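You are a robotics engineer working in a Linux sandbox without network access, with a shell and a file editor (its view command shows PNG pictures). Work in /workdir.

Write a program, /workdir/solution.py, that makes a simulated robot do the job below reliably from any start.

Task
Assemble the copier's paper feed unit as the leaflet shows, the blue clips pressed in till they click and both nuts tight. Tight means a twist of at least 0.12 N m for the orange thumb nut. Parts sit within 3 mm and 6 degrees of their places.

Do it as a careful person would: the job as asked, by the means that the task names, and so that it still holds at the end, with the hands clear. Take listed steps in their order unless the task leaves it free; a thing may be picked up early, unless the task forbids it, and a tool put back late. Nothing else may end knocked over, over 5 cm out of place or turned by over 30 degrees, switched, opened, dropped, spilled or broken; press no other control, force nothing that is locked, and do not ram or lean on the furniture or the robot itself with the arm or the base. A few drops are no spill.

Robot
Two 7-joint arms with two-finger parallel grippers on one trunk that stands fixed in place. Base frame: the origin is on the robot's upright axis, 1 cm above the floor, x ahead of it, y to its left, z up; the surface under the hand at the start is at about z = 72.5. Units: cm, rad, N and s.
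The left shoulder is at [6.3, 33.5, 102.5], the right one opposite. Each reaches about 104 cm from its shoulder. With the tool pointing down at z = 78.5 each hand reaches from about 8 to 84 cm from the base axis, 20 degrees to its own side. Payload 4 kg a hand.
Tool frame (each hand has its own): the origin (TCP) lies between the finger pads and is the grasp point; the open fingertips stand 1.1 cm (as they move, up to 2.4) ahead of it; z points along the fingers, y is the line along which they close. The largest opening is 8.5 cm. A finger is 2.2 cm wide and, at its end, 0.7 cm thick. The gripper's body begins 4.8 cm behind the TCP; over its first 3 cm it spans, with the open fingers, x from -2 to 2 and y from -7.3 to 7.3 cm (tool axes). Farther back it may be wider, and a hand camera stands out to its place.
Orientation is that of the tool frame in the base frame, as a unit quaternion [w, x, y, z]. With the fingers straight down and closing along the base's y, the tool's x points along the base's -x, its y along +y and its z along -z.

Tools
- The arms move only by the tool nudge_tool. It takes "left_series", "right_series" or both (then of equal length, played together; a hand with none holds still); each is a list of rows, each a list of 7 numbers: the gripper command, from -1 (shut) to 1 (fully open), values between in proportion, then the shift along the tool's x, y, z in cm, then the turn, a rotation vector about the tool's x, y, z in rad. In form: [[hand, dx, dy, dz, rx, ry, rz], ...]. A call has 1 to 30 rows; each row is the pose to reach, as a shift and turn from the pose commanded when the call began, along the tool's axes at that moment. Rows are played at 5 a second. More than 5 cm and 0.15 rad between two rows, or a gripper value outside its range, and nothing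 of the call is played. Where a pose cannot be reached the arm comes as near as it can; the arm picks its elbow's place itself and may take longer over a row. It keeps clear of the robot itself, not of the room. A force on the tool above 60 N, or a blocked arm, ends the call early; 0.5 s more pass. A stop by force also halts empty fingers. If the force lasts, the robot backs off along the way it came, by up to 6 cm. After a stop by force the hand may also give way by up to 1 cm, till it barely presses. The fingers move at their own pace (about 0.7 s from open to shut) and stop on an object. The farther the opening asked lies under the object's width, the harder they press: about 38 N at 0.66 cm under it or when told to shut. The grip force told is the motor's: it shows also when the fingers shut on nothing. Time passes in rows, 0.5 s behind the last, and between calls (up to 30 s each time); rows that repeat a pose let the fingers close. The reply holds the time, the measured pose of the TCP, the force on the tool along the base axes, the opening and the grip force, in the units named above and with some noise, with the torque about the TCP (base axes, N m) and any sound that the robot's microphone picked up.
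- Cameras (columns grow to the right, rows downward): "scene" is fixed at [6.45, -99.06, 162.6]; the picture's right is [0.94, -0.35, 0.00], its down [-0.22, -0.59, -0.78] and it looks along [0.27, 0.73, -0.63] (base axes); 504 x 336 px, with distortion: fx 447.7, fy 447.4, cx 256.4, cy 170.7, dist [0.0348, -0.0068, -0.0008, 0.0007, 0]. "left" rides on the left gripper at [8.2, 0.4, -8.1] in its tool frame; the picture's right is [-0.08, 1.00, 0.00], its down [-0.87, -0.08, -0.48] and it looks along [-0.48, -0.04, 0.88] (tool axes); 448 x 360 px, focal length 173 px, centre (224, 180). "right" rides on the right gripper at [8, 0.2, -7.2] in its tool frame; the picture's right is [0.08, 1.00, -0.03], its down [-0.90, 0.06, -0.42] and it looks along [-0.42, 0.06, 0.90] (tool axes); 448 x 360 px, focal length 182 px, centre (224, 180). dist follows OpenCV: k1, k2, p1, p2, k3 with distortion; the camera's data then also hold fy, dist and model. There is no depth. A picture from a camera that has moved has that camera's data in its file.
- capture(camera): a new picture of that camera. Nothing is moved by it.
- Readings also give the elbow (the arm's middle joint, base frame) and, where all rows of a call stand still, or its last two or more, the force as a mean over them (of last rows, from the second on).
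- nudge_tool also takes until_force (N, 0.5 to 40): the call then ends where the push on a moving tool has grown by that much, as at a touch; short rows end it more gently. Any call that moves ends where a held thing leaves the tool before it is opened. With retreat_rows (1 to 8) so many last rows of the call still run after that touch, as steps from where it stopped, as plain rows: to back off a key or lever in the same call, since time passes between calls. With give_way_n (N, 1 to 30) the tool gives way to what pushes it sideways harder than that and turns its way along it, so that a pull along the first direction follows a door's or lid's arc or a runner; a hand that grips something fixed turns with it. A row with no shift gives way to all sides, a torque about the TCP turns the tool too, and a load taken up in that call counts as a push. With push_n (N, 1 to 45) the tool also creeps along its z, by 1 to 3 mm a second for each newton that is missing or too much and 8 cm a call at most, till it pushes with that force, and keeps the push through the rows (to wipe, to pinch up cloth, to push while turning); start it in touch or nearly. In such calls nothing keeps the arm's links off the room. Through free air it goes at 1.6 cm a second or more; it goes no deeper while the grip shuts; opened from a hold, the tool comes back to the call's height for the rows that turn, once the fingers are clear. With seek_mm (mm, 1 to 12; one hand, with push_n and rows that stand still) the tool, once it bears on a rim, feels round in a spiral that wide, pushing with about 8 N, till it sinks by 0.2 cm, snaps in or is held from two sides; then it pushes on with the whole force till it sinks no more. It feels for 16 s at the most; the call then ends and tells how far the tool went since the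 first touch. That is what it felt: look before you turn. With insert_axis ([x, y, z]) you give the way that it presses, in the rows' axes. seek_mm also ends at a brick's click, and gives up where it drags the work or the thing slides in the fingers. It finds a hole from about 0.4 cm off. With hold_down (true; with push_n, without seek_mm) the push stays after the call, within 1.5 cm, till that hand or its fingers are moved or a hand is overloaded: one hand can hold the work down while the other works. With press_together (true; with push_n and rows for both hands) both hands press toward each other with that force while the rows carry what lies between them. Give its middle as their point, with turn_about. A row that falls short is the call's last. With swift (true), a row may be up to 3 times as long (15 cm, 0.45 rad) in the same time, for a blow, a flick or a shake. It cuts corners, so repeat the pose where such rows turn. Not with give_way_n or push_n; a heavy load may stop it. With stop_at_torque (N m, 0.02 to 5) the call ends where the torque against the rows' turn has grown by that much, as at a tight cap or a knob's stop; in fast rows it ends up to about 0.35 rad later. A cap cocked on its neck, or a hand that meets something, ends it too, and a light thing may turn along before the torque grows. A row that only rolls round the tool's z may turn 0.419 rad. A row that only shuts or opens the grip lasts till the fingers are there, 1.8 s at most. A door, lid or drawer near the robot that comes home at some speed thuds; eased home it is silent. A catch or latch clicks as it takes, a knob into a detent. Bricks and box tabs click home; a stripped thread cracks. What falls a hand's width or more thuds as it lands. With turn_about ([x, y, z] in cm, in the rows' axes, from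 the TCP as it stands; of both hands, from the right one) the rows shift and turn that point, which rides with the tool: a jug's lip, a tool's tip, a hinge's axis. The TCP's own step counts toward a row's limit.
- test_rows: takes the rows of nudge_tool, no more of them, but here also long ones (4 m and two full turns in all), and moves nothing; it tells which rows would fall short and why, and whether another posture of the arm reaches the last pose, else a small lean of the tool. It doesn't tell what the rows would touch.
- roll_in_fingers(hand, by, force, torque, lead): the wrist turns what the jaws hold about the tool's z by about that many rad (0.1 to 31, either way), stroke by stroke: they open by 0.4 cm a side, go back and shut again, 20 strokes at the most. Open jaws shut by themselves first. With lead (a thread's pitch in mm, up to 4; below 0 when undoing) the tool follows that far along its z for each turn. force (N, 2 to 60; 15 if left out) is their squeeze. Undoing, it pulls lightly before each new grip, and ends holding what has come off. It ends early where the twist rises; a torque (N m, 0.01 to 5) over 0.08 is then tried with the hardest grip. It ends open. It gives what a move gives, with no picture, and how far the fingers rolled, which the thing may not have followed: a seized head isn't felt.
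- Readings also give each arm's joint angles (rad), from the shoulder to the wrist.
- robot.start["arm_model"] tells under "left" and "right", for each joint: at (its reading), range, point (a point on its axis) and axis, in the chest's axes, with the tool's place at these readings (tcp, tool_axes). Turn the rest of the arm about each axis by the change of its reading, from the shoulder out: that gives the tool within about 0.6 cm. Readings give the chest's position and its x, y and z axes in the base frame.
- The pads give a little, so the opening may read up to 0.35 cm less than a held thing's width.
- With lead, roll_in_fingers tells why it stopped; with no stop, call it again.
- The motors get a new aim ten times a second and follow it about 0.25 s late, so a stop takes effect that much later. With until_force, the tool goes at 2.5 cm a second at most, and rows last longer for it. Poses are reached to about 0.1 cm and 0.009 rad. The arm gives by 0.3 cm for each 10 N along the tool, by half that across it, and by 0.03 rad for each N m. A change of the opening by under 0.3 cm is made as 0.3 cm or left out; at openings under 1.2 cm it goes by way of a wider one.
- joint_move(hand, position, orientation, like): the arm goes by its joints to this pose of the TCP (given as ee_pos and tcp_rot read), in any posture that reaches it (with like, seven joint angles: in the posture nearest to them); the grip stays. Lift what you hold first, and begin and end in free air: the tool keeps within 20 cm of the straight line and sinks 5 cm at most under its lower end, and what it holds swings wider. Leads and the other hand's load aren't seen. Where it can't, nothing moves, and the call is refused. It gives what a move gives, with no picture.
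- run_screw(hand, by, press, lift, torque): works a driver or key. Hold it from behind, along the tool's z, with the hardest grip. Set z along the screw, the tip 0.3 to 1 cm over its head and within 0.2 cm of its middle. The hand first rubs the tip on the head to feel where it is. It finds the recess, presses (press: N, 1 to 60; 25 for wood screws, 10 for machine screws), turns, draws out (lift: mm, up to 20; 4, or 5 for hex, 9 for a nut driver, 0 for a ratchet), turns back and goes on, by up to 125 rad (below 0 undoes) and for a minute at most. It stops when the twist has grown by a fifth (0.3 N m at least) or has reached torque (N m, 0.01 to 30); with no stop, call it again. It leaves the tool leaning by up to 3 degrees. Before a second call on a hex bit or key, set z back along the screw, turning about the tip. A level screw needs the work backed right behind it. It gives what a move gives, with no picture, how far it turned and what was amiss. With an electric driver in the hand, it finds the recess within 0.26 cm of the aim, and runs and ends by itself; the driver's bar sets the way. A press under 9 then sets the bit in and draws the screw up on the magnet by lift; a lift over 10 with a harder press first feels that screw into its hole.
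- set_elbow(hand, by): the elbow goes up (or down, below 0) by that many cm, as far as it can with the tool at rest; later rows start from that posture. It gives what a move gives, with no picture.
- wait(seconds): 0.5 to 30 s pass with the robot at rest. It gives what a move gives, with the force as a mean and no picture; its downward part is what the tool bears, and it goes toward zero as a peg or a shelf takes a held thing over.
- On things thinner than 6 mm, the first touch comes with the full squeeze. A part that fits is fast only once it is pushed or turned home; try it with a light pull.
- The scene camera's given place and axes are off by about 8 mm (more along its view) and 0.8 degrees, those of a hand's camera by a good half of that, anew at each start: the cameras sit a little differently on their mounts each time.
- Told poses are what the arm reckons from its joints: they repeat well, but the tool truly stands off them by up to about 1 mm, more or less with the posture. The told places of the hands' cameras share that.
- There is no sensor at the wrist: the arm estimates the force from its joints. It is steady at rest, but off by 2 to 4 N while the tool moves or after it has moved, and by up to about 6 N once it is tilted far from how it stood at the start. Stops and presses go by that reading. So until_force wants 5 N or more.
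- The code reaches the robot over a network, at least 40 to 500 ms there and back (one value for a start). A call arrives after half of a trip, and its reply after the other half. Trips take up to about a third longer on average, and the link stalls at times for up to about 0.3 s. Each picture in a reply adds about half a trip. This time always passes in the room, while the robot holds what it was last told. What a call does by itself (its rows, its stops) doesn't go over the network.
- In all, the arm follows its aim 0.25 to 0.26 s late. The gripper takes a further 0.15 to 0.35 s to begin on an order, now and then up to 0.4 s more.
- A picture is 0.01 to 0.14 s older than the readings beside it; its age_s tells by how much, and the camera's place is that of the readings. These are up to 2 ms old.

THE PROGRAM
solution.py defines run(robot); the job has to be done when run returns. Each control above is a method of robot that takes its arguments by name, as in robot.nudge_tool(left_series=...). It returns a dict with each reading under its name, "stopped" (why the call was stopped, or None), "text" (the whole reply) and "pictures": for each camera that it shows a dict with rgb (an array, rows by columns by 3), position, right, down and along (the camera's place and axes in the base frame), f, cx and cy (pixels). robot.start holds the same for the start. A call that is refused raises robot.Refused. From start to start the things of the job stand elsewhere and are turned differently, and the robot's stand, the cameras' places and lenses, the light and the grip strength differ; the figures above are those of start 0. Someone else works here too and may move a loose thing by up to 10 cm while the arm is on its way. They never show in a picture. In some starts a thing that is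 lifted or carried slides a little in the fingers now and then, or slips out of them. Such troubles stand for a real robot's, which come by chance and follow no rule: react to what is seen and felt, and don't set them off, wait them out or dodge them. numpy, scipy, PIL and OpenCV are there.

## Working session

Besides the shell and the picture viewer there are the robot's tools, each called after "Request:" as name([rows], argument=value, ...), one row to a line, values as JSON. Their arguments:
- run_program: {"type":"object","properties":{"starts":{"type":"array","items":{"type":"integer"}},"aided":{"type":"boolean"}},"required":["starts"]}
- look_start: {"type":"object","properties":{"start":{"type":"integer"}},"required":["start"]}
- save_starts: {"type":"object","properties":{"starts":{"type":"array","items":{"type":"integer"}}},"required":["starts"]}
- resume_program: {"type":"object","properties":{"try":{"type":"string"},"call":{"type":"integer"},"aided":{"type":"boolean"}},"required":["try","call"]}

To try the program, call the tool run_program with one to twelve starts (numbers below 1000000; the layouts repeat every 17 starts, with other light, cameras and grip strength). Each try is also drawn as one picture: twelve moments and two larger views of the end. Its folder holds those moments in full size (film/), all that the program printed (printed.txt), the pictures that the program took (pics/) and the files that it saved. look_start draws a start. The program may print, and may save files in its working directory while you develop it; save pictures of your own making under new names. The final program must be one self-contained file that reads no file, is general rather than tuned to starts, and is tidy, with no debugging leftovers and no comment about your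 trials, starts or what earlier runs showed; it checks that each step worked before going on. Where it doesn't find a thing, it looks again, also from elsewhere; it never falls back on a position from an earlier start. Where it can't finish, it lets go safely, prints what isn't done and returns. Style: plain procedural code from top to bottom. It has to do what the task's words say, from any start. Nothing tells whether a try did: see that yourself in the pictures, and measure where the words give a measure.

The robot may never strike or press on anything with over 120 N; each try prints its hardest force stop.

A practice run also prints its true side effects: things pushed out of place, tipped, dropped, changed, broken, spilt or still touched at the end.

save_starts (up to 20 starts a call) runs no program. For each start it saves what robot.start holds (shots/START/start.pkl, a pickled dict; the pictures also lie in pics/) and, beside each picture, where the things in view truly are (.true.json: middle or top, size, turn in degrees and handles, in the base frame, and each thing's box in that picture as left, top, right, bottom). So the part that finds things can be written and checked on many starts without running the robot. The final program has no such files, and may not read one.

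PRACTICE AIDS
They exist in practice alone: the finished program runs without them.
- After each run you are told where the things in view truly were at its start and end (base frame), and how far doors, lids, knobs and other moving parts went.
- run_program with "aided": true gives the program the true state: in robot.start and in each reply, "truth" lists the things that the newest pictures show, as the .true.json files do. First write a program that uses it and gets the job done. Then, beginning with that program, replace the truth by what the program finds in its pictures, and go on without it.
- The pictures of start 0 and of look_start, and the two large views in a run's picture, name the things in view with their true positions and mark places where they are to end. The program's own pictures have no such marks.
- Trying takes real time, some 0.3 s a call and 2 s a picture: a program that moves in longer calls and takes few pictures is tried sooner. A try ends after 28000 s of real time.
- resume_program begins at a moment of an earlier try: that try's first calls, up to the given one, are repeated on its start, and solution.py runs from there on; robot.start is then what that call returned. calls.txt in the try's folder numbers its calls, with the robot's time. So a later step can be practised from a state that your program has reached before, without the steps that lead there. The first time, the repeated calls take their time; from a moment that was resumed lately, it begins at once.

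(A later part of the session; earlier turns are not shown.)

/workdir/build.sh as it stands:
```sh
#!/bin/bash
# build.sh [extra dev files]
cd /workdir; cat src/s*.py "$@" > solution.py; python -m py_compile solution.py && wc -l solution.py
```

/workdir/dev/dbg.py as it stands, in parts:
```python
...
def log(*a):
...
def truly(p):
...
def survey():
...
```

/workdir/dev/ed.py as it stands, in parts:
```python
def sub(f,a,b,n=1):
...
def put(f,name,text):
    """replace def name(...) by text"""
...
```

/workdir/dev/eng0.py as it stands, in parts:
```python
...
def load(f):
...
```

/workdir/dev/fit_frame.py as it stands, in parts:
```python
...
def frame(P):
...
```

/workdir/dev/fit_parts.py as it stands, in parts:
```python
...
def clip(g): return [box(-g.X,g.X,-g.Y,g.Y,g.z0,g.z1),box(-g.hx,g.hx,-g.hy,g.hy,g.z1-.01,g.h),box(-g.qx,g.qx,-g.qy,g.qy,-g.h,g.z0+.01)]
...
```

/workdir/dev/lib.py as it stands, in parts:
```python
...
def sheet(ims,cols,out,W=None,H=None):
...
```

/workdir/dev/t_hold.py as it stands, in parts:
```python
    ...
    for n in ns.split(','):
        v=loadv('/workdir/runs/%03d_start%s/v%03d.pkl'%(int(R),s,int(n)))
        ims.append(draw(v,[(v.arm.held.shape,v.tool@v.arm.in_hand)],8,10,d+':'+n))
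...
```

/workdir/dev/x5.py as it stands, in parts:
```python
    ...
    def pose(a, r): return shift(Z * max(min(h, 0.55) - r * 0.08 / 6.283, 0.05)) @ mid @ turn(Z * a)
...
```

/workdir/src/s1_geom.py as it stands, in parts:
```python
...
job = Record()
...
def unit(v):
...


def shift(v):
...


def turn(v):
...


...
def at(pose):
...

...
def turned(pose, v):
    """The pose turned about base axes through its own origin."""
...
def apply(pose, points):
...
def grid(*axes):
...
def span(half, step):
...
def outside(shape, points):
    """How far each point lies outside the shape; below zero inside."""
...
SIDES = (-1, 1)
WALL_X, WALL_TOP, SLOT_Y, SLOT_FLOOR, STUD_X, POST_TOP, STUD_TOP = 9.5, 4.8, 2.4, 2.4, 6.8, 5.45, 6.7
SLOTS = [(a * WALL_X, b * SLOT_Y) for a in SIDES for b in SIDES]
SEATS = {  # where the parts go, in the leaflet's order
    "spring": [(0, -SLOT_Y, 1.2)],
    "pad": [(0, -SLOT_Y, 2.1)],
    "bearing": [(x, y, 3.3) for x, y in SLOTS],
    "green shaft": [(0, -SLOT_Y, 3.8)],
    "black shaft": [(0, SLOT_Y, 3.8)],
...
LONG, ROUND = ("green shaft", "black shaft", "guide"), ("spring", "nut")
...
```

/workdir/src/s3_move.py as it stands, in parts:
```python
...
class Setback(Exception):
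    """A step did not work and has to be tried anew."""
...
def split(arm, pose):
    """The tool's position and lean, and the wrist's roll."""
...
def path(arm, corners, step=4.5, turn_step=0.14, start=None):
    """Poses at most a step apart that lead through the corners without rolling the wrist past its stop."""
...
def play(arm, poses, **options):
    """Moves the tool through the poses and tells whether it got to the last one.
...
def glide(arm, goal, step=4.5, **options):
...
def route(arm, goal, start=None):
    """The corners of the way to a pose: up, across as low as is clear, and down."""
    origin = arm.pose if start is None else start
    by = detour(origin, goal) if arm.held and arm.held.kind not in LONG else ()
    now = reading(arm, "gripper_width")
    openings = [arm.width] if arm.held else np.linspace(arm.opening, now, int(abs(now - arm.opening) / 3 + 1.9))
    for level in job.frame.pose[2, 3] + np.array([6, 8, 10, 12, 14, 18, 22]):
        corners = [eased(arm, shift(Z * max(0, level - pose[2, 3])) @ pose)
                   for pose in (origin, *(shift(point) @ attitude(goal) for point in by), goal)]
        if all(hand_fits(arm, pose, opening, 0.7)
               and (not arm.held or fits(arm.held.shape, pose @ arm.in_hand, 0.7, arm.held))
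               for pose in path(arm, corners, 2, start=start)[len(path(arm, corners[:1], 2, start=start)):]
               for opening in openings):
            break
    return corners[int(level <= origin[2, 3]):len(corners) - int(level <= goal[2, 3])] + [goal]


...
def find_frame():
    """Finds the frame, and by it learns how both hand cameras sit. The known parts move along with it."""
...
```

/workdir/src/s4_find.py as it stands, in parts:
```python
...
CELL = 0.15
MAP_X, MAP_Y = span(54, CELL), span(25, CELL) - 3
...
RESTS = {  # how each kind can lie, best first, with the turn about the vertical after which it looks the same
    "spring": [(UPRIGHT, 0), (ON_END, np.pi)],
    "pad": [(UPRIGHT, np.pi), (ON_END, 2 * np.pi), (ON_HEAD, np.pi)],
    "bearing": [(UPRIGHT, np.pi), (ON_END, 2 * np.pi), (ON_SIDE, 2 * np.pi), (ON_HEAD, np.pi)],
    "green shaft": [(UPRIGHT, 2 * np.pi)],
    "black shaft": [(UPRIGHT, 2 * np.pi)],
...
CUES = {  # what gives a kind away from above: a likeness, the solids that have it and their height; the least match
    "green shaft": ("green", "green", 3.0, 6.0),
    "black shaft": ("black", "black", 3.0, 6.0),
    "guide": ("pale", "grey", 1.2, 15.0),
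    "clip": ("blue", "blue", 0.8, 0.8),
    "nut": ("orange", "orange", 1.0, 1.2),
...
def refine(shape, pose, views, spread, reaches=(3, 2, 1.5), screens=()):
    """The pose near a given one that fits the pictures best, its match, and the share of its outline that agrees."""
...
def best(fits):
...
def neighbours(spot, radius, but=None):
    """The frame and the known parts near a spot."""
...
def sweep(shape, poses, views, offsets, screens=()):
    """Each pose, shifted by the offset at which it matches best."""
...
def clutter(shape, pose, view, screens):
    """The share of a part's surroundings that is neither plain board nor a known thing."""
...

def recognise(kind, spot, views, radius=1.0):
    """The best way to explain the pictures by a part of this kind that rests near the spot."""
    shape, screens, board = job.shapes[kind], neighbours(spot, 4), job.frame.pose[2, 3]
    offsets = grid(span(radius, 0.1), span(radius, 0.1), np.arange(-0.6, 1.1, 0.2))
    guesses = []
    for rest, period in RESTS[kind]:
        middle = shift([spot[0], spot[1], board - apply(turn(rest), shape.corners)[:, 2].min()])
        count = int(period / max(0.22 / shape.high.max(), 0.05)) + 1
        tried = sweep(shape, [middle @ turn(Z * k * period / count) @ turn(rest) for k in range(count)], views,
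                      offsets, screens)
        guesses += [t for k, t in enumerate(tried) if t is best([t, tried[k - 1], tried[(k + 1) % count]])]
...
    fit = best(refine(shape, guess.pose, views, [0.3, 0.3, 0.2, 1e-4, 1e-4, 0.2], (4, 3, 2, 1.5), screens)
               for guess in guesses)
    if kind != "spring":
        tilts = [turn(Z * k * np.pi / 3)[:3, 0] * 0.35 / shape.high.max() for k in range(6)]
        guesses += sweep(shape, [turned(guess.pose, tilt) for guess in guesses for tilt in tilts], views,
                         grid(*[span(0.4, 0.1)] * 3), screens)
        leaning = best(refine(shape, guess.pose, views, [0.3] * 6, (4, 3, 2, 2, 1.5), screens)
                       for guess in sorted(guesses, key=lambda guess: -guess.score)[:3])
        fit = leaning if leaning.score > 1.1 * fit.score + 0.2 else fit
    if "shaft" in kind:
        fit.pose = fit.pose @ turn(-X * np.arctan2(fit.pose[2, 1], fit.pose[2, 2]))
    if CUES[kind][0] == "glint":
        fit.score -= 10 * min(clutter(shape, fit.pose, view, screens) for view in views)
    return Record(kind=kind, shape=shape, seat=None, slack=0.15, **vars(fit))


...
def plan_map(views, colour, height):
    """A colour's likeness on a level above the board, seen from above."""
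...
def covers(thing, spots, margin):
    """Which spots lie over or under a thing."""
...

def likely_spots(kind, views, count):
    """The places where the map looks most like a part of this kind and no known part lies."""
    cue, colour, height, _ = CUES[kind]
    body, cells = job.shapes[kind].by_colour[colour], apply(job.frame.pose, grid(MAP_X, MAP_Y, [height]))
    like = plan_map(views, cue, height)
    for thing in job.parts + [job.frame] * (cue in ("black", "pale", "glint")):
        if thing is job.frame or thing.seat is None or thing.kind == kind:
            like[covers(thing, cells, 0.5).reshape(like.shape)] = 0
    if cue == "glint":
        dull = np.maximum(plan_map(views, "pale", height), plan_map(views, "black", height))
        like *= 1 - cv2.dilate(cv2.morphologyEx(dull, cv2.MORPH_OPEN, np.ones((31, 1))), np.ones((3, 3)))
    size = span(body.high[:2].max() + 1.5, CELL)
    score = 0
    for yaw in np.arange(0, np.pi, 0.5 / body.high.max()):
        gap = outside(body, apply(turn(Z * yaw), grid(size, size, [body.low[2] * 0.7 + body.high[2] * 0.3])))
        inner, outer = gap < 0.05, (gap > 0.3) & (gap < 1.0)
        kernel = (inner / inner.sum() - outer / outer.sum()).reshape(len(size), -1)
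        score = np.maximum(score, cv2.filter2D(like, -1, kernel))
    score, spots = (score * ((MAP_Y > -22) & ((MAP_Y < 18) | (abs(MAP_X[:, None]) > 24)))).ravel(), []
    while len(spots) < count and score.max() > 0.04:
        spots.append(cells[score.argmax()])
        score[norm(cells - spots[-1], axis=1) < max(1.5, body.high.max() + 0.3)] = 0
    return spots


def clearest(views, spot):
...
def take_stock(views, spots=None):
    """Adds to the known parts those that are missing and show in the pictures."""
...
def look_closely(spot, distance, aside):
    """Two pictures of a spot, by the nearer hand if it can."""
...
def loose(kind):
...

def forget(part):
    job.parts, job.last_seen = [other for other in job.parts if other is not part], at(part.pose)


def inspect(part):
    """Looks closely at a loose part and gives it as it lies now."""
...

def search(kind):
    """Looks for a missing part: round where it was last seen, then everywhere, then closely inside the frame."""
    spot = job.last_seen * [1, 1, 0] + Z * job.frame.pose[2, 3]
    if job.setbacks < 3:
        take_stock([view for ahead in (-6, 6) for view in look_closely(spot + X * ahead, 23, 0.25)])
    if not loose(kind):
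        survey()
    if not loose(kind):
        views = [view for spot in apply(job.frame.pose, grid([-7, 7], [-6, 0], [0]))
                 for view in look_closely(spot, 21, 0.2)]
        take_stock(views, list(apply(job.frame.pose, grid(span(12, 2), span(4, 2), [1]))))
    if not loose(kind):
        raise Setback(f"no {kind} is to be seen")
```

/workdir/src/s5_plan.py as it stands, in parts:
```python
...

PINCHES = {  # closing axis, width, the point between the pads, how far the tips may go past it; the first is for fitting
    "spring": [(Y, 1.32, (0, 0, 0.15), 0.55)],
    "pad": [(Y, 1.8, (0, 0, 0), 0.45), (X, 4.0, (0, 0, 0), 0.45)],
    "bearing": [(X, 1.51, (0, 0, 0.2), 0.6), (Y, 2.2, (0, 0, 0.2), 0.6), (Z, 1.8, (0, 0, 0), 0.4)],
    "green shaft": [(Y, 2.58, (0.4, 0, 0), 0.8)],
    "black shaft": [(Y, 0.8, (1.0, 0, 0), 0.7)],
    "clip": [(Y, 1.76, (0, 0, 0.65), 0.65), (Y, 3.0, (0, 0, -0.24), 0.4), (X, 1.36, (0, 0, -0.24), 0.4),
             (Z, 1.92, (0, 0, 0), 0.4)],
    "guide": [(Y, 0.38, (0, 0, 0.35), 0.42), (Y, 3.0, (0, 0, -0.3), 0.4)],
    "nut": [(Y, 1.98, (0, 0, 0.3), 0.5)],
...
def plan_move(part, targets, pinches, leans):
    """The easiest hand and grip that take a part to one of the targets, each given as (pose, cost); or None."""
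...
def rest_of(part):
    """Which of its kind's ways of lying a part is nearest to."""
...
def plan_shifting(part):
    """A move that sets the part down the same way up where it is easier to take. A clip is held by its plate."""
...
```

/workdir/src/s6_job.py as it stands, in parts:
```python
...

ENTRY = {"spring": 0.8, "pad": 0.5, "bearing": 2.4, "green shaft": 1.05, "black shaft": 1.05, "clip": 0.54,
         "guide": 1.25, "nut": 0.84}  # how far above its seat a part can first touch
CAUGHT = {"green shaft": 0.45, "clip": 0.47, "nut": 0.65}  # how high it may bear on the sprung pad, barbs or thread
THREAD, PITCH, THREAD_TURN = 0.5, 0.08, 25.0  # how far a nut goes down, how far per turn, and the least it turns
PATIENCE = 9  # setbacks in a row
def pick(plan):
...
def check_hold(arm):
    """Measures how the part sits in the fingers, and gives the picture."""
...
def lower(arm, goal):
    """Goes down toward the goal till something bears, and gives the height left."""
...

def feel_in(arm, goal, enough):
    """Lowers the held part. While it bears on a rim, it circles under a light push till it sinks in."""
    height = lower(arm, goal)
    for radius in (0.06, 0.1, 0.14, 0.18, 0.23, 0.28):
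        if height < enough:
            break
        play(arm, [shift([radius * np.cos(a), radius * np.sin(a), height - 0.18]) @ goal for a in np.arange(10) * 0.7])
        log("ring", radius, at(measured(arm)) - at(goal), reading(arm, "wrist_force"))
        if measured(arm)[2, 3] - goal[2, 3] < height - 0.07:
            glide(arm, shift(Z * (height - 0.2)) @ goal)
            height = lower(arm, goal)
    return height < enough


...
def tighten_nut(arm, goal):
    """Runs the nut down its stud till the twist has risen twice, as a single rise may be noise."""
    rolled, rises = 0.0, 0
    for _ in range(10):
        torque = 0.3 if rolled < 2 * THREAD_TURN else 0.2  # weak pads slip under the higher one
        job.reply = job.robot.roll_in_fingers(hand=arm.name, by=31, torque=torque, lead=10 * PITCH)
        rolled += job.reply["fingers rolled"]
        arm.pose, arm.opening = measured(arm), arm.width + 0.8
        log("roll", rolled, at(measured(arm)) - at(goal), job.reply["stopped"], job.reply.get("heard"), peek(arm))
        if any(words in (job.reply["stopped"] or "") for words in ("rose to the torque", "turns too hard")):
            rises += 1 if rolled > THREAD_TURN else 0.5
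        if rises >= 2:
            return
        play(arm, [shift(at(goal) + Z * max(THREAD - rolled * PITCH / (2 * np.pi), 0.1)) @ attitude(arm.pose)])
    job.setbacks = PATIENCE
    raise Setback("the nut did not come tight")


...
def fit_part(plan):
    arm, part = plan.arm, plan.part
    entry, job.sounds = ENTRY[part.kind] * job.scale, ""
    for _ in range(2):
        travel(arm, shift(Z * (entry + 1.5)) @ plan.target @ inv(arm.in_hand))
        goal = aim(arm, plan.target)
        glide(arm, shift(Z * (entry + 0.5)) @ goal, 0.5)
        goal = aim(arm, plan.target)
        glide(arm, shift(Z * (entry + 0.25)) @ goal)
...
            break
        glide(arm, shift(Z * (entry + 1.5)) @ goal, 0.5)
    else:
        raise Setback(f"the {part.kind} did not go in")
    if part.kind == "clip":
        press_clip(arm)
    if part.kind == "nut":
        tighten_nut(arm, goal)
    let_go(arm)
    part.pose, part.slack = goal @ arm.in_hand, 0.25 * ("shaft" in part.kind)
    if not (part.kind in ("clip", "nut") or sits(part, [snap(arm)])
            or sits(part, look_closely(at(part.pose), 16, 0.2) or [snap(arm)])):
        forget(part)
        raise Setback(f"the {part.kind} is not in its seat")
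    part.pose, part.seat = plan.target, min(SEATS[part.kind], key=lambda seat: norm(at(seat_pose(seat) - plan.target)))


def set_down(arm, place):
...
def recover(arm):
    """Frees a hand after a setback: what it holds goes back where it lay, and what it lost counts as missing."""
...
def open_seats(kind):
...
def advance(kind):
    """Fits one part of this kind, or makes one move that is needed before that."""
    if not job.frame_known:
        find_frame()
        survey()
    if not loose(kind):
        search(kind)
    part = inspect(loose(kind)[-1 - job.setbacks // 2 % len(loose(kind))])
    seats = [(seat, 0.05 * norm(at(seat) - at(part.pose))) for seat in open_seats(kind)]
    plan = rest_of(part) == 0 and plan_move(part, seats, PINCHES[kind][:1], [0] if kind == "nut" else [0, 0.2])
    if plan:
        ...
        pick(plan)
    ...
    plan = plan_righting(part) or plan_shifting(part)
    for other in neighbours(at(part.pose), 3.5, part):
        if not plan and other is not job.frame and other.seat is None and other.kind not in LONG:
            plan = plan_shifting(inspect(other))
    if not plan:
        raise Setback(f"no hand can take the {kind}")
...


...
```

View /workdir/tmp/a.png

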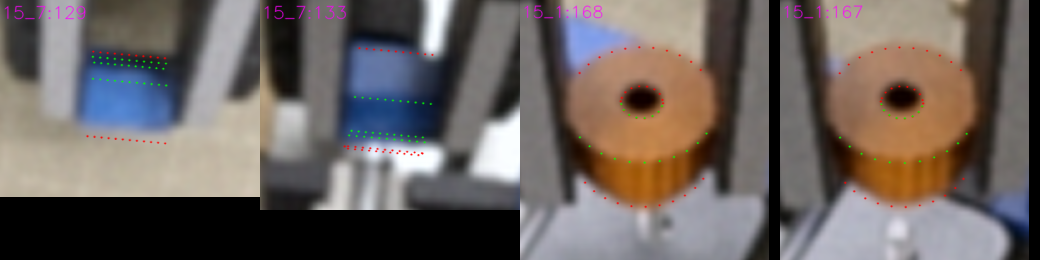

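```bash
cd /workdir/dev && cat > e_.py <<'E'
from ed import *
sub('s6','''ENTRY = {"spring": 0.8, "pad": 0.5, "bearing": 2.4, "green shaft": 1.05, "black shaft": 1.05, "clip": 0.54,
         "guide": 1.25, "nut": 0.84}  # how far above its seat a part can first touch
CAUGHT = {"green shaft": 0.45, "clip": 0.47, "nut": 0.65}  # how high it may bear on the sprung pad, barbs or thread
''','''ENTRY = {  # how far above its seat a part can first touch, and below what height it has found its way in
    "spring": (0.8, 0.35), "pad": (0.5, 0.25), "bearing": (2.4, 0.4), "green shaft": (1.05, 0.42),
    "black shaft": (1.05, 0.3), "clip": (0.54, 0.38), "guide": (1.25, 0.35), "nut": (0.84, 0.6),
}
''')
sub('s6','def feel_in(','''def feel_rim(arm, goal, entry):
    """Touches the rim beside a shallow seat with the held part, and gives the goal at its true height."""
    beside = goal @ shift(Y * 0.45)
    glide(arm, shift(Z * (entry + 0.4)) @ beside)
    goal = shift(Z * np.clip(lower(arm, beside) - entry, -0.3, 0.3)) @ goal
    log("rim", at(goal)[2] - at(beside)[2])
    glide(arm, shift(Z * (entry + 0.25)) @ goal @ shift(Y * 0.45))
    return goal


def feel_in(''')
sub('s6','''    entry, job.sounds = ENTRY[part.kind] * job.scale, ""''','''    (entry, enough), job.sounds = job.scale * np.array(ENTRY[part.kind]), ""''')
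sub('s6','''        glide(arm, shift(Z * (entry + 0.25)) @ goal)
        if feel_in(arm, goal, CAUGHT.get(part.kind, 0.25)):''','''        if part.kind in ("pad", "clip", "nut"):
            goal = feel_rim(arm, goal, entry)
        glide(arm, shift(Z * (entry + 0.25)) @ goal)
        if feel_in(arm, goal, enough):''')
sub('s6','''        if any(words in (job.reply["stopped"] or "") for words in ("rose to the torque", "turns too hard")):
''','''        stopped = job.reply["stopped"] or ""
        if "nothing" in stopped:
            raise Setback("the nut came off its stud")
        if "rose to the torque" in stopped or "turns too hard" in stopped:
''')
sub('s4','''    shape, screens, board = job.shapes[kind], neighbours(spot, 4), job.frame.pose[2, 3]
''','''    shape, screens = job.shapes[kind], neighbours(spot, 4)
    board = job.frame.pose[2, 3] + job.scale * GUIDE_TOP * (spot[2] > job.frame.pose[2, 3] + 5)
''')
sub('s4','''    """Looks for a missing part: round where it was last seen, then everywhere, then closely inside the frame."""''','''    """Looks for a missing part: round where it was last seen, then everywhere, then closely in and on the unit."""''')
sub('s4','''        take_stock(views, list(apply(job.frame.pose, grid(span(12, 2), span(4, 2), [1]))))
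''','''        spots = np.r_[grid(span(12, 2), span(4, 2), [1]), grid(span(8, 2), [-0.7, 0.7], [GUIDE_TOP])]
        take_stock(views, list(apply(job.frame.pose, spots)))
''')
sub('s1','''WALL_X, WALL_TOP, SLOT_Y, SLOT_FLOOR, STUD_X, POST_TOP, STUD_TOP = 9.5, 4.8, 2.4, 2.4, 6.8, 5.45, 6.7
''','''WALL_X, WALL_TOP, SLOT_Y, SLOT_FLOOR = 9.5, 4.8, 2.4, 2.4
STUD_X, POST_TOP, GUIDE_TOP, STUD_TOP = 6.8, 5.45, 5.86, 6.7
''')
E
python e_.py; cd ../runs; awk '$1>=365 && $1<=450' 015_start1/log.txt | grep -v "frame\|==" | cut -c1-190; awk '$1>=308 && $1<=313 || $1>=336&&$1<=341' 015_start1/moves.txt | cut -c1-120
```

```text
368 c307 hover 85 [-0.034  0.021  0.   ] 0.66 1.2
374 c310 grip 0.74 0.76 55.7
376 c312 SETBACK the black shaft slipped
387 c326 stock black shaft [13.2, -7.2, -6.3] 0
396 c332 inspect black shaft 91 ([24.04, 9.04, 3.73], 0, 26, 13.9, 0.66, 'T[0.1, 0.1, 0.0] t6')
396 c333 plan fit right [0.953 0.    1.723] [-0.002  0.057  0.     1.602] [-0.059 -0.002  0.     1.058]
400 c335 hover 92 [-0.039  0.03  -0.   ] 0.7 0.87
405 c338 grip 0.74 0.76 55.6
407 c340 SETBACK the black shaft slipped
418 c354 stock black shaft [12.2, -6.2, -5.7] 0
425 c360 inspect black shaft 98 ([24.65, 6.93, 2.13], 0, 12, 11.0, 0.49, 'T[0.0, 0.0, -0.0] t106')
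425 c361 plan fit right [-0.946 -0.     1.901] [ 0.01  -0.032  0.    -1.257] [ 0.128  0.004 -0.    -1.994]
430 c363 hover 99 [-0.067 -0.052 -0.   ] 0.5 1.16
435 c366 grip 0.74 0.76 56.5
438 c369 hold 100 ([-0.06, 0.01, 0.0], -0.0, 8.8, 0.5) ([-0.01, 0.0, 0.42], -0.0, 3.6, 0.38)  T[0.1, 0.0, -0.0] t104
440 c371 hold 101 ([-0.02, -0.0, 0.0], 0.0, 9.4, 0.52) ([-0.03, -0.0, 0.23], 0.02, 15.3, 0.63)  T[0.0, 0.1, -0.1] t104
443 c373 lowered [0.051 0.082 0.371]
446 c374 ring 0.06 [0.061 0.082 0.331] [0.8 1.5 0.4]
448 c375 ring 0.1 [0.081 0.032 0.311] [ 0.3 -0.7  1.4]
308 369.7 r nudge 3  [26.54  8.86  6.92] F [3.6, -1.0, -2.2] w 1.76 0.0 q [-0.3, 0.8, -0.4, 1.6, 0.4, 0.8, 1.3] E 133 
309 372.2 r nudge 6 {'until_force': 8} [26.44  8.98  4.45] F [2.2, 0.4, -0.9] w 1.76 0.0 q [-0.3, 0.8, -0.4, 1.7, 0.4, 0
310 373.8 r nudge 2  [26.46  8.95  4.42] F [1.3, 0.6, -0.8] w 0.74 55.7 q [-0.3, 0.8, -0.4, 1.7, 0.4, 0.8, 1.3] E 132 
311 374.8 r nudge 2  [26.47  8.99  5.91] F [1.6, -1.5, -3.1] w 0.74 55.2 q [-0.3, 0.8, -0.4, 1.7, 0.4, 0.8, 1.3] E 133 
312 376.2 r nudge 8  [16.71  6.41 10.03] F [2.4, 0.9, -0.2] w 0.0 44.7 q [-0.1, 0.7, -0.4, 1.7, 0.4, 0.8, 1.1] E 136 {'s
313 377.5 r nudge 2  [16.67  6.4  10.02] F [2.9, -0.1, -0.9] w 1.29 0.0 q [-0.1, 0.7, -0.4, 1.7, 0.4, 0.8, 1.1] E 136 
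336 401.8 r nudge 3  [24.95  9.26  7.91] F [1.3, 1.2, -0.4] w 1.76 0.1 q [-0.3, 0.8, -0.4, 1.6, 0.4, 0.9, 1.3] E 132 
337 403.3 r nudge 5 {'until_force': 8} [24.98  9.12  5.39] F [1.4, 0.6, -0.1] w 1.76 0.0 q [-0.2, 0.8, -0.4, 1.6, 0.4, 0
338 404.9 r nudge 2  [24.98  9.11  5.41] F [2.0, 0.9, -1.3] w 0.74 55.6 q [-0.2, 0.8, -0.4, 1.6, 0.4, 0.9, 1.3] E 131 
339 406.0 r nudge 2  [24.95  9.14  7.  ] F [1.4, 0.7, -2.6] w 0.74 55.1 q [-0.2, 0.8, -0.4, 1.6, 0.4, 0.9, 1.3] E 132 
340 407.1 r nudge 8  [16.67  6.83 10.09] F [3.1, 1.8, -0.4] w 0.0 45.5 q [-0.1, 0.7, -0.4, 1.6, 0.4, 0.9, 1.1] E 135 {'s
341 408.5 r nudge 2  [16.63  6.82 10.07] F [2.3, 0.8, -0.3] w 1.29 0.0 q [-0.1, 0.7, -0.4, 1.6, 0.4, 0.9, 1.1] E 135 
```

```bash
cd /workdir/runs; for d in 01[2345]_start*; do for c in $(grep "slipped" $d/log.txt | awk '{print substr($2,2)}'); do echo "$d $(grep " c$c SETB" $d/log.txt)"; awk -v c=$c '$1>=c-2 && $1<=c' $d/moves.txt | sed 's/ F \[[^]]*\]//; s/ q \[[^]]*\] E [0-9]*//' | cut -c1-260; done; done; grep -c " grip " 01[45]_start*/log.txt | tr '\n' ' '
```

```text
012_start0 1153 c758 SETBACK the nut slipped
756 1150.1 l nudge 5 {'until_force': 8} [-6.93 -8.52  2.64] w 2.89 0.2 
757 1151.8 l nudge 2  [-6.94 -8.29  3.  ] w 1.63 38.0 
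758 1152.8 l nudge 2  [-6.89 -8.53  4.14] w 1.23 37.7 
013_start0 150 c117 SETBACK the spring slipped
115 148.0 l nudge 2  [-5.36 -9.    2.52] w 1.27 32.6 
116 149.0 l nudge 2  [-5.32 -8.96  4.02] w 1.27 32.1 
117 150.5 l nudge 7  [-2.06 -4.95  5.99] w 0.29 0.0 {'stopped': 'stopped in row 5 (left hand): the held thing left the tool; the commanded pose is now the measured one'}
014_start0 236 c189 SETBACK the bearing slipped
187 232.8 l nudge 2  [-21.1   -3.1    2.89] w 1.44 33.5 
188 233.8 l nudge 2  [-21.16  -3.09   4.43] w 1.44 33.8 
189 236.2 l nudge 11  [-12.73  -2.52   8.09] w 0.47 0.1 {'stopped': 'stopped in row 9 (left hand): the held thing left the tool; the commanded pose is now the measured one'}
014_start0 831 c603 SETBACK the clip slipped
601 826.4 r nudge 2  [ 11.19 -11.12   3.47] w 1.77 33.4 
602 827.6 r nudge 2  [ 11.16 -11.12   4.93] w 1.77 33.5 
603 830.6 r nudge 21  [ 11.91 -10.35  12.03] w 0.76 0.0 {'stopped': 'stopped in row 10 (right hand): the held thing left the tool; the commanded pose is now the measured one', 'heard': 'thud'}
014_start8 495 c368 SETBACK the black shaft slipped
366 492.6 r nudge 2  [26.47  9.03  4.6 ] w 0.75 86.7 
367 493.6 r nudge 2  [26.46  9.01  6.08] w 0.75 86.6 
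368 495.1 r nudge 8  [14.49  5.88 10.13] w 0.0 69.1 {'stopped': 'stopped in row 4 (right hand): the held thing left the tool; the commanded pose is now the measured one'}
015_start1 376 c312 SETBACK the black shaft slipped
310 373.8 r nudge 2  [26.46  8.95  4.42] w 0.74 55.7 
311 374.8 r nudge 2  [26.47  8.99  5.91] w 0.74 55.2 
312 376.2 r nudge 8  [16.71  6.41 10.03] w 0.0 44.7 {'stopped': 'stopped in row 4 (right hand): the held thing left the tool; the commanded pose is now the measured one'}
015_start1 407 c340 SETBACK the black shaft slipped
338 404.9 r nudge 2  [24.98  9.11  5.41] w 0.74 55.6 
339 406.0 r nudge 2  [24.95  9.14  7.  ] w 0.74 55.1 
340 407.1 r nudge 8  [16.67  6.83 10.09] w 0.0 45.5 {'stopped': 'stopped in row 4 (right hand): the held thing left the tool; the commanded pose is now the measured one'}
015_start1001 407 c271 SETBACK the green shaft slipped
269 402.1 l nudge 2  [-25.55   9.22   4.41] w 2.49 84.4 
270 403.3 l nudge 2  [-25.59   9.19   5.91] w 2.49 84.0 
271 407.2 l nudge 21  [-11.79   3.08  11.97] w 1.59 0.1 {'stopped': 'stopped in row 15 (left hand): the held thing left the tool; the commanded pose is now the measured one'}
014_start0/log.txt:24 014_start1/log.txt:26 014_start13/log.txt:25 014_start2/log.txt:24 014_start5/log.txt:24 014_start8/log.txt:31 015_start1/log.txt:25 015_start1001/log.txt:24 015_start3/log.txt:22 015_start6/log.txt:24 015_start7/log.txt:28 015_start999009/log.txt:27 
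```

```bash
cd /workdir && cat > dev/x7.py <<'E'

def assemble():
    find_frame(); survey()
    kind = "black shaft"
    for n in range(24):
        variant = "ABC"[n % 3]
        PINCHES[kind] = [(Y, 0.8, (1.0, 0, 0), 1.6 if variant == "B" else 0.7)]
        try:
            if not loose(kind):
                search(kind); inspect(loose(kind)[0])
            part = loose(kind)[0]
            if n == 0: part = inspect(part)
            plan = plan_move(part, [(s, 0) for s in open_seats(kind)], PINCHES[kind], [0])
            pick(plan); arm = plan.arm
            goal = shift(Z * 2.5) @ plan.target @ inv(arm.in_hand)
            play(arm, path(arm, route(arm, goal), 2 if variant == "C" else 4.5))
            check_hold(arm)
            set_down(arm, arm.taken_from)
            log("RESULT", variant, "ok", at(inv(plan.grip)))
        except Setback as s:
            log("RESULT", variant, s, job.reply["stopped"])
            for arm in job.arms: recover(arm)
E
./build.sh dev/dbg.py dev/x7.py
```

```text
1595 solution.py
```

Request:
run_program(starts=[1,8], aided=true)

```text
start 1: the program ran to its end; ended at 530 s after 421 calls; force stops 0; side effects: none; picture: runs/016_start1/film.png
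truly, at the start (base frame, cm): pad spring middle [36.5, -17.2, 74.8], turned 130.0 degrees; cork separation pad middle [35.3, -12.2, 75.2], turned -88.0 degrees; white bearing middle [32.6, -19.0, 75.1], turned -55.0 degrees; white bearing middle [56.7, 1.0, 75.1], turned -129.0 degrees; white bearing middle [28.9, -4.4, 75.1], turned 69.0 degrees; white bearing middle [57.2, -13.5, 75.1], turned -85.0 degrees; green pick roller shaft middle [53.8, 17.4, 76.9], turned 92.0 degrees; black transport roller shaft middle [55.6, -33.8, 76.9], turned -88.0 degrees; paper guide middle [47.9, 14.2, 75.6], turned 83.0 degrees; blue bearing clip middle [26.5, -17.5, 74.3], turned -9.0 degrees; blue bearing clip middle [26.2, 21.7, 74.7], turned 164.0 degrees; blue bearing clip middle [33.5, -38.7, 74.9], turned -52.0 degrees; blue bearing clip middle [30.7, -28.9, 74.9], turned 19.0 degrees; orange thumb nut middle [27.1, -11.9, 74.3], turned -64.0 degrees; orange thumb nut middle [50.7, -36.7, 74.9], turned -13.0 degrees; feed unit leaflet middle [73.3, -5.3, 86.9], turned -89.0 degrees
truly, at the end (base frame, cm): pad spring middle [36.5, -17.2, 74.8], turned 130.0 degrees; cork separation pad middle [35.3, -12.2, 75.2], turned -88.0 degrees; white bearing middle [32.6, -19.0, 75.1], turned -55.0 degrees; white bearing middle [56.7, 1.0, 75.1], turned -129.0 degrees; white bearing middle [28.9, -4.4, 75.1], turned 69.0 degrees; white bearing middle [59.4, -12.8, 75.1], turned -76.0 degrees; green pick roller shaft middle [53.8, 17.4, 76.9], turned 92.0 degrees; black transport roller shaft middle [58.0, -14.0, 75.8], turned -76.0 degrees; paper guide middle [47.9, 14.2, 75.6], turned 83.0 degrees; blue bearing clip middle [26.5, -17.5, 74.3], turned -9.0 degrees; blue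 bearing clip middle [26.2, 21.7, 74.6], turned 164.0 degrees; blue bearing clip middle [33.5, -38.7, 74.9], turned -52.0 degrees; blue bearing clip middle [30.6, -28.9, 74.9], turned 19.0 degrees; orange thumb nut middle [27.1, -11.9, 74.3], turned -64.0 degrees; orange thumb nut middle [50.7, -36.6, 74.9], turned -13.0 degrees
Not fitted: 1 x spring, 1 x pad, 4 x bearing, 1 x green shaft, 1 x black shaft, 4 x clip, 1 x guide, 2 x nut (it took too many moves).

start 8: the program ran to its end; ended at 659 s after 497 calls; force stops 0; side effects: none; picture: runs/016_start8/film.png
truly, at the start (base frame, cm): pad spring middle [42.0, -2.4, 74.5], turned 62.0 degrees; cork separation pad middle [39.3, -6.8, 75.0], turned -85.0 degrees; white bearing middle [29.8, 8.4, 74.2], turned 92.0 degrees; white bearing middle [29.8, 0.3, 74.1], turned -31.0 degrees; white bearing middle [41.6, -24.8, 74.8], turned -112.0 degrees; white bearing middle [51.2, -23.1, 74.8], turned 129.0 degrees; green pick roller shaft middle [56.5, 23.7, 76.6], turned 95.0 degrees; black transport roller shaft middle [60.6, -27.5, 76.6], turned -85.0 degrees; paper guide middle [49.6, 21.3, 75.3], turned -85.0 degrees; blue bearing clip middle [32.8, 6.8, 74.6], turned 148.0 degrees; blue bearing clip middle [31.3, 16.1, 74.6], turned -61.0 degrees; blue bearing clip middle [38.4, -25.9, 74.6], turned 10.0 degrees; blue bearing clip middle [60.9, -9.7, 74.6], turned -164.0 degrees; orange thumb nut middle [56.6, -35.4, 74.6], turned -9.0 degrees; orange thumb nut middle [33.3, -4.0, 74.6], turned 86.0 degrees; feed unit frame middle [49.5, -2.2, 77.1], turned -85.0 degrees
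truly, at the end (base frame, cm): pad spring middle [42.0, -2.4, 74.5], turned 62.0 degrees; cork separation pad middle [39.3, -6.8, 75.0], turned -85.0 degrees; white bearing middle [29.8, 8.4, 74.2], turned 92.0 degrees; white bearing middle [29.8, 0.3, 74.1], turned -31.0 degrees; white bearing middle [41.6, -24.8, 74.8], turned -112.0 degrees; white bearing middle [51.2, -23.1, 74.8], turned 129.0 degrees; green pick roller shaft middle [56.5, 23.7, 76.6], turned 95.0 degrees; black transport roller shaft middle [57.0, -24.8, 75.5], turned -81.0 degrees; paper guide middle [49.6, 21.4, 75.3], turned -85.0 degrees; blue bearing clip middle [32.8, 6.8, 74.6], turned 148.0 degrees; blue bearing clip middle [31.3, 16.1, 74.6], turned -61.0 degrees; blue bearing clip middle [38.4, -25.9, 74.6], turned 10.0 degrees; blue bearing clip middle [60.9, -9.7, 74.6], turned -164.0 degrees; orange thumb nut middle [55.1, -35.8, 74.6], turned -13.0 degrees; orange thumb nut middle [33.3, -4.0, 74.6], turned 86.0 degrees
Not fitted: 1 x spring, 1 x pad, 4 x bearing, 1 x green shaft, 1 x black shaft, 4 x clip, 1 x guide, 2 x nut (it took too many moves).
```

```bash
cd /workdir/runs && for d in 016_start*; do echo $d; grep RESULT $d/log.txt | cut -c1-75 | sed 's/\[.*//' | awk '{$2="";$3=""; printf "%s; ", $0}'; echo; done
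```

```text
016_start1
148   A ok; 168   B ok; 189   C ok; 208   A ok; 228   B ok; 249   C ok; 261   A the black shaft slipped stopped in row 5 (right hand): th; 297   B the black shaft slipped stopped in row 6 (right hand): th; 390   C the fingers met something beside the black shaft stopped; 397   A the fingers met something beside the black shaft stopped; 404   B the fingers met something beside the black shaft stopped; 418   C the fingers missed the black shaft None; 431   A the fingers missed the black shaft None; 438   B the fingers met something beside the black shaft stopped; 453   C the fingers missed the black shaft None; 467   A the fingers missed the black shaft None; 475   B the fingers met something beside the black shaft stopped; 482   C the fingers met something beside the black shaft stopped; 489   A the fingers met something beside the black shaft stopped; 496   B the fingers met something beside the black shaft stopped; 504   C the fingers met something beside the black shaft stopped; 511   A the fingers met something beside the black shaft stopped; 517   B the fingers met something beside the black shaft stopped; 525   C the fingers met something beside the black shaft stopped; 
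016_start8
149   A ok; 170   B ok; 188   C the black shaft slipped stopped in row 4 (right hand): th; 231   A ok; 250   B ok; 274   C ok; 296   A ok; 316   B ok; 339   C ok; 360   A ok; 370   B the black shaft slipped stopped in row 4 (right hand): th; 413   C ok; 433   A ok; 454   B ok; 476   C ok; 496   A ok; 516   B ok; 539   C ok; 560   A ok; 581   B ok; 605   C ok; 625   A ok; 644   B ok; 653   C the black shaft slipped stopped in row 2 (right hand): th; 
```

```bash
cd /workdir/runs; awk '$1>=260 && $1<=398' 016_start1/log.txt | cut -c1-200; grep -A2 "stock black" 016_start8/log.txt | grep -v "stock [gc]" | cut -c1-200
```

```text
261 c210 RESULT A the black shaft slipped stopped in row 5 (right hand): the held thing left the tool; the commanded pose is now the measured one
273 c224 stock black shaft [17.0, -5.5, -0.7] 0
281 c230 inspect black shaft 61 ([8.79, 6.21, 1.56], 0, 3, 16.1, 0.58, 'T[0.0, 0.0, 0.1] t44')
287 c233 hover 62 [0.003 0.015 0.001] 0.6 0.97
292 c236 grip 0.7 0.76 54.9
295 c239 hold 63 ([-0.02, -0.01, -0.01], -0.0, 12.0, 0.79) ([-0.01, -0.01, -0.01], -0.01, 12.4, 0.76)  T[0.1, 0.0, 0.0] t21
297 c240 RESULT B the black shaft slipped stopped in row 6 (right hand): the held thing left the tool; the commanded pose is now the measured one
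308 c254 stock black shaft [13.6, 1.2, 0.3] 1
353 c310 stock green shaft [18.5, 18.3, 4.1] 0
353 c310 stock black shaft [15.5, -2.8, -5.4] 0
353 c310 stock guide [32.4, 10.7, 10.9] 0
353 c310 stock clip [6.9, 5.5, 7.0, 6.1, 6.9, 6.9] 0
353 c310 stock nut [3.3, 2.7, 0.4, -0.2] 0
353 c310 stock pad [10.5, -1.3, -1.0] 0
353 c310 stock bearing [6.3, 5.3, 7.1, 0.0, -2.9, -5.2] 1
353 c310 stock spring [2.5, -4.3, -0.2] 0
381 c316 inspect black shaft 87 ([5.93, 12.39, 1.53], 0, 4, 15.8, 0.62, 'T[0.0, 0.1, 0.1] t45')
386 c319 hover 88 [-0.02   0.038 -0.   ] 0.65 1.11
390 c321 RESULT C the fingers met something beside the black shaft stopped in row 6 (right hand): the force on the tool changed by as much as was asked; the commanded pose now lies on the row's line, 
393 c325 hover 89 [-0.001  0.011  0.   ] 0.67 1.0
397 c327 RESULT A the fingers met something beside the black shaft stopped in row 5 (right hand): the force on the tool changed by as much as was asked; the commanded pose now lies on the row's line, 
93 c104 stock black shaft [11.3, -7.7, -8.5] 0
--
198 c168 stock black shaft [17.6, -12.2, -9.0] 0
206 c174 inspect black shaft 52 ([25.71, 9.11, 2.71], 0, 0, 11.7, 0.66, 'T[-0.1, -0.0, -0.0] t9')
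211 c177 hover 53 [-0.006  0.012  0.001] 0.72 1.35
--
380 c301 stock black shaft [17.2, -11.2, -10.8] 0
388 c307 inspect black shaft 80 ([23.31, 5.17, 1.59], 0, 3, 14.9, 0.66, 'T[-0.1, -0.0, -0.0] t170')
392 c310 hover 81 [-0.022 -0.023  0.001] 0.75 1.23
```

```bash
cd /workdir/dev && cat > pics.py <<'E'
from lib import *
ims=[]
for a in sys.argv[1:]:
    d,ns=a.split(':'); R,s=d.split('_')
    for n in ns.split(','):
        im=np.asarray(pickle.load(open('/workdir/runs/%03d_start%s/v%03d.pkl'%(int(R),s,int(n)),'rb'))['pic']['rgb'])[::-1,::-1].copy()[90:]
        cv2.putText(im,d+':'+n,(3,14),0,.5,(255,0,255),1); ims.append(im)
sheet(ims,min(len(ims),3),'/workdir/tmp/a.png')
E
python pics.py 16_1:65,66,88
```

```text
(no output)
```

View /workdir/tmp/a.png

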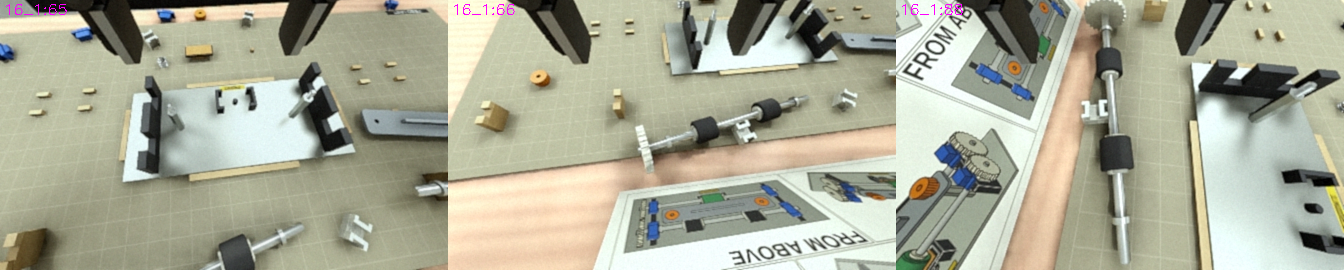

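```bash
cd /workdir/dev && cat > e_.py <<'E'
from ed import *
sub('s5','''    "green shaft": [(Y, 2.58, (0.4, 0, 0), 0.8)],
    "black shaft": [(Y, 0.8, (1.0, 0, 0), 0.7)],
''','''    "green shaft": [(Y, 2.58, (0.4, 0, 0), 0.8), (Y, 0.8, (3.7, 0, 0), 0.9)],
    "black shaft": [(Y, 0.8, (1.0, 0, 0), 1.0), (Y, 2.58, (4.2, 0, 0), 0.8), (Y, 0.8, (-1.5, 0, 0), 1.0)],
''')
sub('s5','''    "guide": [(Y, 0.38, (0, 0, 0.35), 0.42), (Y, 3.0, (0, 0, -0.3), 0.4)],''','''    "guide": [(Y, 0.38, (x, 0, 0.35), 0.42) for x in (0, -2, 2)],''')
sub('s5','''PINCHES = {  # closing axis, width, the point between the pads, how far the tips may go past it; the first is for fitting''','''PINCHES = {  # best first: closing axis, width, the point between the pads, how far the tips may go past it''')
sub('s6','''    plan = rest_of(part) == 0 and plan_move(part, seats, PINCHES[kind][:1], ''','''    pinches = PINCHES[kind] if kind in LONG else PINCHES[kind][:1]
    plan = rest_of(part) == 0 and plan_move(part, seats, pinches, ''')
put('s3','detour','''
def detour(part, start, goal):
    """Points, if any are needed, that lead a carried part round the frame rather than over it."""
    def cost(points):
        way = apply(inv(job.frame.pose), [at(start), *points, at(goal)])[:, :2]
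        over = (abs(np.linspace(way[:-1], way[1:], 40)) < [wide, 7]).all(2).mean(0)
        return norm(way[1:] - way[:-1], axis=1) @ (1 + 6 * over) + 3 * len(points)

    wide = 10 + 0.6 * part.shape.high[0]
    ring = apply(job.frame.pose, grid([-wide - 2.5, 0, wide + 2.5], [-9, 9], [0]))
    return min((points for count in range(3) for points in product(ring, repeat=count)), key=cost)
''')
sub('s3','detour(origin, goal) if arm.held and arm.held.kind not in LONG else ()','detour(arm.held, origin, goal) if arm.held else ()')
put('s4','recognise','''
def recognise(kind, spot, views, known=()):
    """The best way to explain the pictures by a part of this kind that rests at a spot, or is near a known pose."""
    shape, screens, size = job.shapes[kind], neighbours(spot, 4), job.shapes[kind].high.max()
    offsets = grid(span(1, 0.1), span(1, 0.1), np.arange(-0.6, 1.1, 0.2))
    guesses = []
    for rest, period in RESTS[kind]:
        middle = shift(spot - Z * apply(turn(rest), shape.corners)[:, 2].min())
        count = int(period / max(0.22 / size, 0.05)) + 1
        tried = sweep(shape, [middle @ turn(Z * k * period / count) @ turn(rest) for k in range(count)], views,
                      offsets, screens)
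        guesses += [t for k, t in enumerate(tried) if t is best([t, tried[k - 1], tried[(k + 1) % count]])]
    guesses = sorted(guesses, key=lambda guess: -guess.score)[:2 + len(RESTS[kind])]
    fit = best(refine(shape, guess.pose, views, [0.3, 0.3, 0.2, 1e-4, 1e-4, 0.2], (4, 3, 2, 1.5), screens)
               for guess in guesses)
    if kind != "spring":
        if kind in LONG:
            tilted = [guess.pose @ turn(Y * pitch) for guess in guesses for pitch in span(0.36, 0.06)]
        else:
            tilted = [turned(guess.pose, turn(Z * k * np.pi / 3)[:3, 0] * 0.35 / size)
                      for guess in guesses for k in range(6)]
        guesses += sweep(shape, [*known, *tilted], views, grid(*[span(0.35 + 0.05 * size, 0.1)] * 3), screens)
        leaning = best(refine(shape, guess.pose, views, [0.3] * 6, (4, 3, 2, 2, 1.5), screens)
                       for guess in sorted(guesses, key=lambda guess: -guess.score)[:3])
        fit = leaning if leaning.score > 1.1 * fit.score + 0.2 else fit
    if "shaft" in kind:
        fit.pose = fit.pose @ turn(-X * np.arctan2(fit.pose[2, 1], fit.pose[2, 2]))
    if CUES[kind][0] == "glint":
        fit.score -= 10 * min(clutter(shape, fit.pose, view, screens) for view in views)
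    return Record(kind=kind, shape=shape, seat=None, slack=0.15, **vars(fit))
''')
put('s4','likely_spots','''
def likely_spots(kind, views, count, floor):
    """The spots, at a height above the board, on which a part of this kind seems to rest and no known part does."""
    cue, colour, height, _ = CUES[kind]
    body, cells = job.shapes[kind].by_colour[colour], apply(job.frame.pose, grid(MAP_X, MAP_Y, [floor]))
    like, vivid = plan_map(views, cue, floor + height), cue in ("green", "blue", "orange")
    for part in job.parts:
        if part.kind == kind or (part.seat is None and not vivid):
            like[covers(part, cells, 0.5).reshape(like.shape)] = 0
    if floor == 0 and cue in ("black", "pale", "glint"):
        like[covers(job.frame, cells, 0.5).reshape(like.shape)] = 0
    if cue == "glint":
        dull = np.maximum(plan_map(views, "pale", height), plan_map(views, "black", height))
        like *= 1 - cv2.dilate(cv2.morphologyEx(dull, cv2.MORPH_OPEN, np.ones((31, 1))), np.ones((3, 3)))
    size = span(body.high[:2].max() + 1.5, CELL)
    score = 0
    for yaw in np.arange(0, np.pi, 0.5 / body.high.max()):
        gap = outside(body, apply(turn(Z * yaw), grid(size, size, [body.low[2] * 0.7 + body.high[2] * 0.3])))
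        inner, outer = gap < 0.05, (gap > 0.3) & (gap < 1.0)
        kernel = (inner / inner.sum() - outer / outer.sum()).reshape(len(size), -1)
        score = np.maximum(score, cv2.filter2D(like, -1, kernel))
    score, spots = (score * ((MAP_Y > -22) & ((MAP_Y < 18) | (abs(MAP_X[:, None]) > 24)))).ravel(), []
    while len(spots) < count and score.max() > 0.04:
        spots.append(cells[score.argmax()])
        score[norm(cells - spots[-1], axis=1) < max(1.5, body.high.max() + 0.3)] = 0
    return spots
''')
put('s4','take_stock','''
def take_stock(views, floors=(0,), spots=()):
    """Adds to the known parts those that are missing and show in the pictures."""
    for kind, (_, _, _, least) in CUES.items():
        missing = len(SEATS[kind]) - sum(part.kind == kind for part in job.parts)
        if missing and views:
            likely = [spot for floor in floors for spot in likely_spots(kind, views, missing + 2, floor)]
            found = [recognise(kind, spot, clearest(views, spot)) for spot in [*likely, *spots]]
            for part in sorted(found, key=lambda part: -part.score):
                if missing and part.score > least and not neighbours(at(part.pose), 0.25):
                    job.parts.append(part)
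                    missing -= 1
            log("stock", kind, sorted([round(float(p.score), 1) for p in found])[::-1][:6], missing)
''')
put('s4','inspect','''
def below(spot):
    return np.r_[spot[:2], job.frame.pose[2, 3]]


def inspect(part):
    """Looks closely at a loose part and gives it as it lies now. After a setback, it also looks round the part."""
    views = look_closely(at(part.pose), 15.5 + 0.3 * part.shape.high.max(), 0.15 if part.kind == "spring" else 0.28)
    forget(part)
    seen = views and recognise(part.kind, below(at(part.pose)), views, [part.pose])
    log("inspect", part.kind, job.count, seen and (apply(inv(job.frame.pose), at(seen.pose)).round(2).tolist(), rest_of(seen), round(float(np.degrees(np.arccos(seen.pose[2, 2])))), round(float(seen.score), 1), round(float(seen.agree), 2), truly(seen)))
    if not seen or seen.score < CUES[part.kind][3]:
        raise Setback(f"the {part.kind} is not where it was")
    job.parts.append(seen)
    if job.setbacks:
        for other in loose_neighbours(seen, 5):
            forget(other)
        take_stock(views)
    return seen
''')
sub('s4','def forget(','''def loose_neighbours(part, radius):
    return [other for other in neighbours(at(part.pose), radius, part)
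            if other is not job.frame and other.seat is None and other.kind not in LONG]


def forget(''')
put('s4','search','''
def search(kind):
    """Looks for a missing part: round where it was last seen, then everywhere, then closely in and on the frame."""
    if job.setbacks < 3:
        take_stock([view for ahead in (-6, 6) for view in look_closely(below(job.last_seen) + X * ahead, 23, 0.25)])
    if not loose(kind):
        survey()
    if not loose(kind):
        views = [view for spot in apply(job.frame.pose, grid([-7, 7], [-5, 2], [2]))
                 for view in look_closely(spot, 21, 0.2)]
        spots = {"glint": grid(span(12, 2), span(6, 2), [0.3]), "pale": grid(span(6, 2), span(6, 2), [3, 4.5, 6])}
        take_stock(views, (0.6, 2.2, 3.8, 5.4), apply(job.frame.pose, spots.get(CUES[kind][0], np.zeros((0, 3)))))
    if not loose(kind):
        raise Setback(f"no {kind} is to be seen")
''')
sub('s6','''    for other in neighbours(at(part.pose), 3.5, part):
        if not plan and other is not job.frame and other.seat is None and other.kind not in LONG:
            plan = plan_shifting(inspect(other))
''','''    for other in loose_neighbours(part, 3.5):
        plan = plan or plan_shifting(inspect(other))
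''')
sub('s1','''WALL_X, WALL_TOP, SLOT_Y, SLOT_FLOOR = 9.5, 4.8, 2.4, 2.4
STUD_X, POST_TOP, GUIDE_TOP, STUD_TOP = 6.8, 5.45, 5.86, 6.7
''','''WALL_X, WALL_TOP, SLOT_Y, SLOT_FLOOR, STUD_X, POST_TOP, STUD_TOP = 9.5, 4.8, 2.4, 2.4, 6.8, 5.45, 6.7
''')
E
python e_.py; sed -n '/^def inspect/,/^def search/p' ../src/s4_find.py | head -5
```

```text
def inspect(part):
    """Looks closely at a loose part and gives it as it lies now. After a setback, it also looks round the part."""
    views = look_closely(at(part.pose), 15.5 + 0.3 * part.shape.high.max(), 0.15 if part.kind == "spring" else 0.28)
    forget(part)
    seen = views and recognise(part.kind, below(at(part.pose)), views, [part.pose])
```

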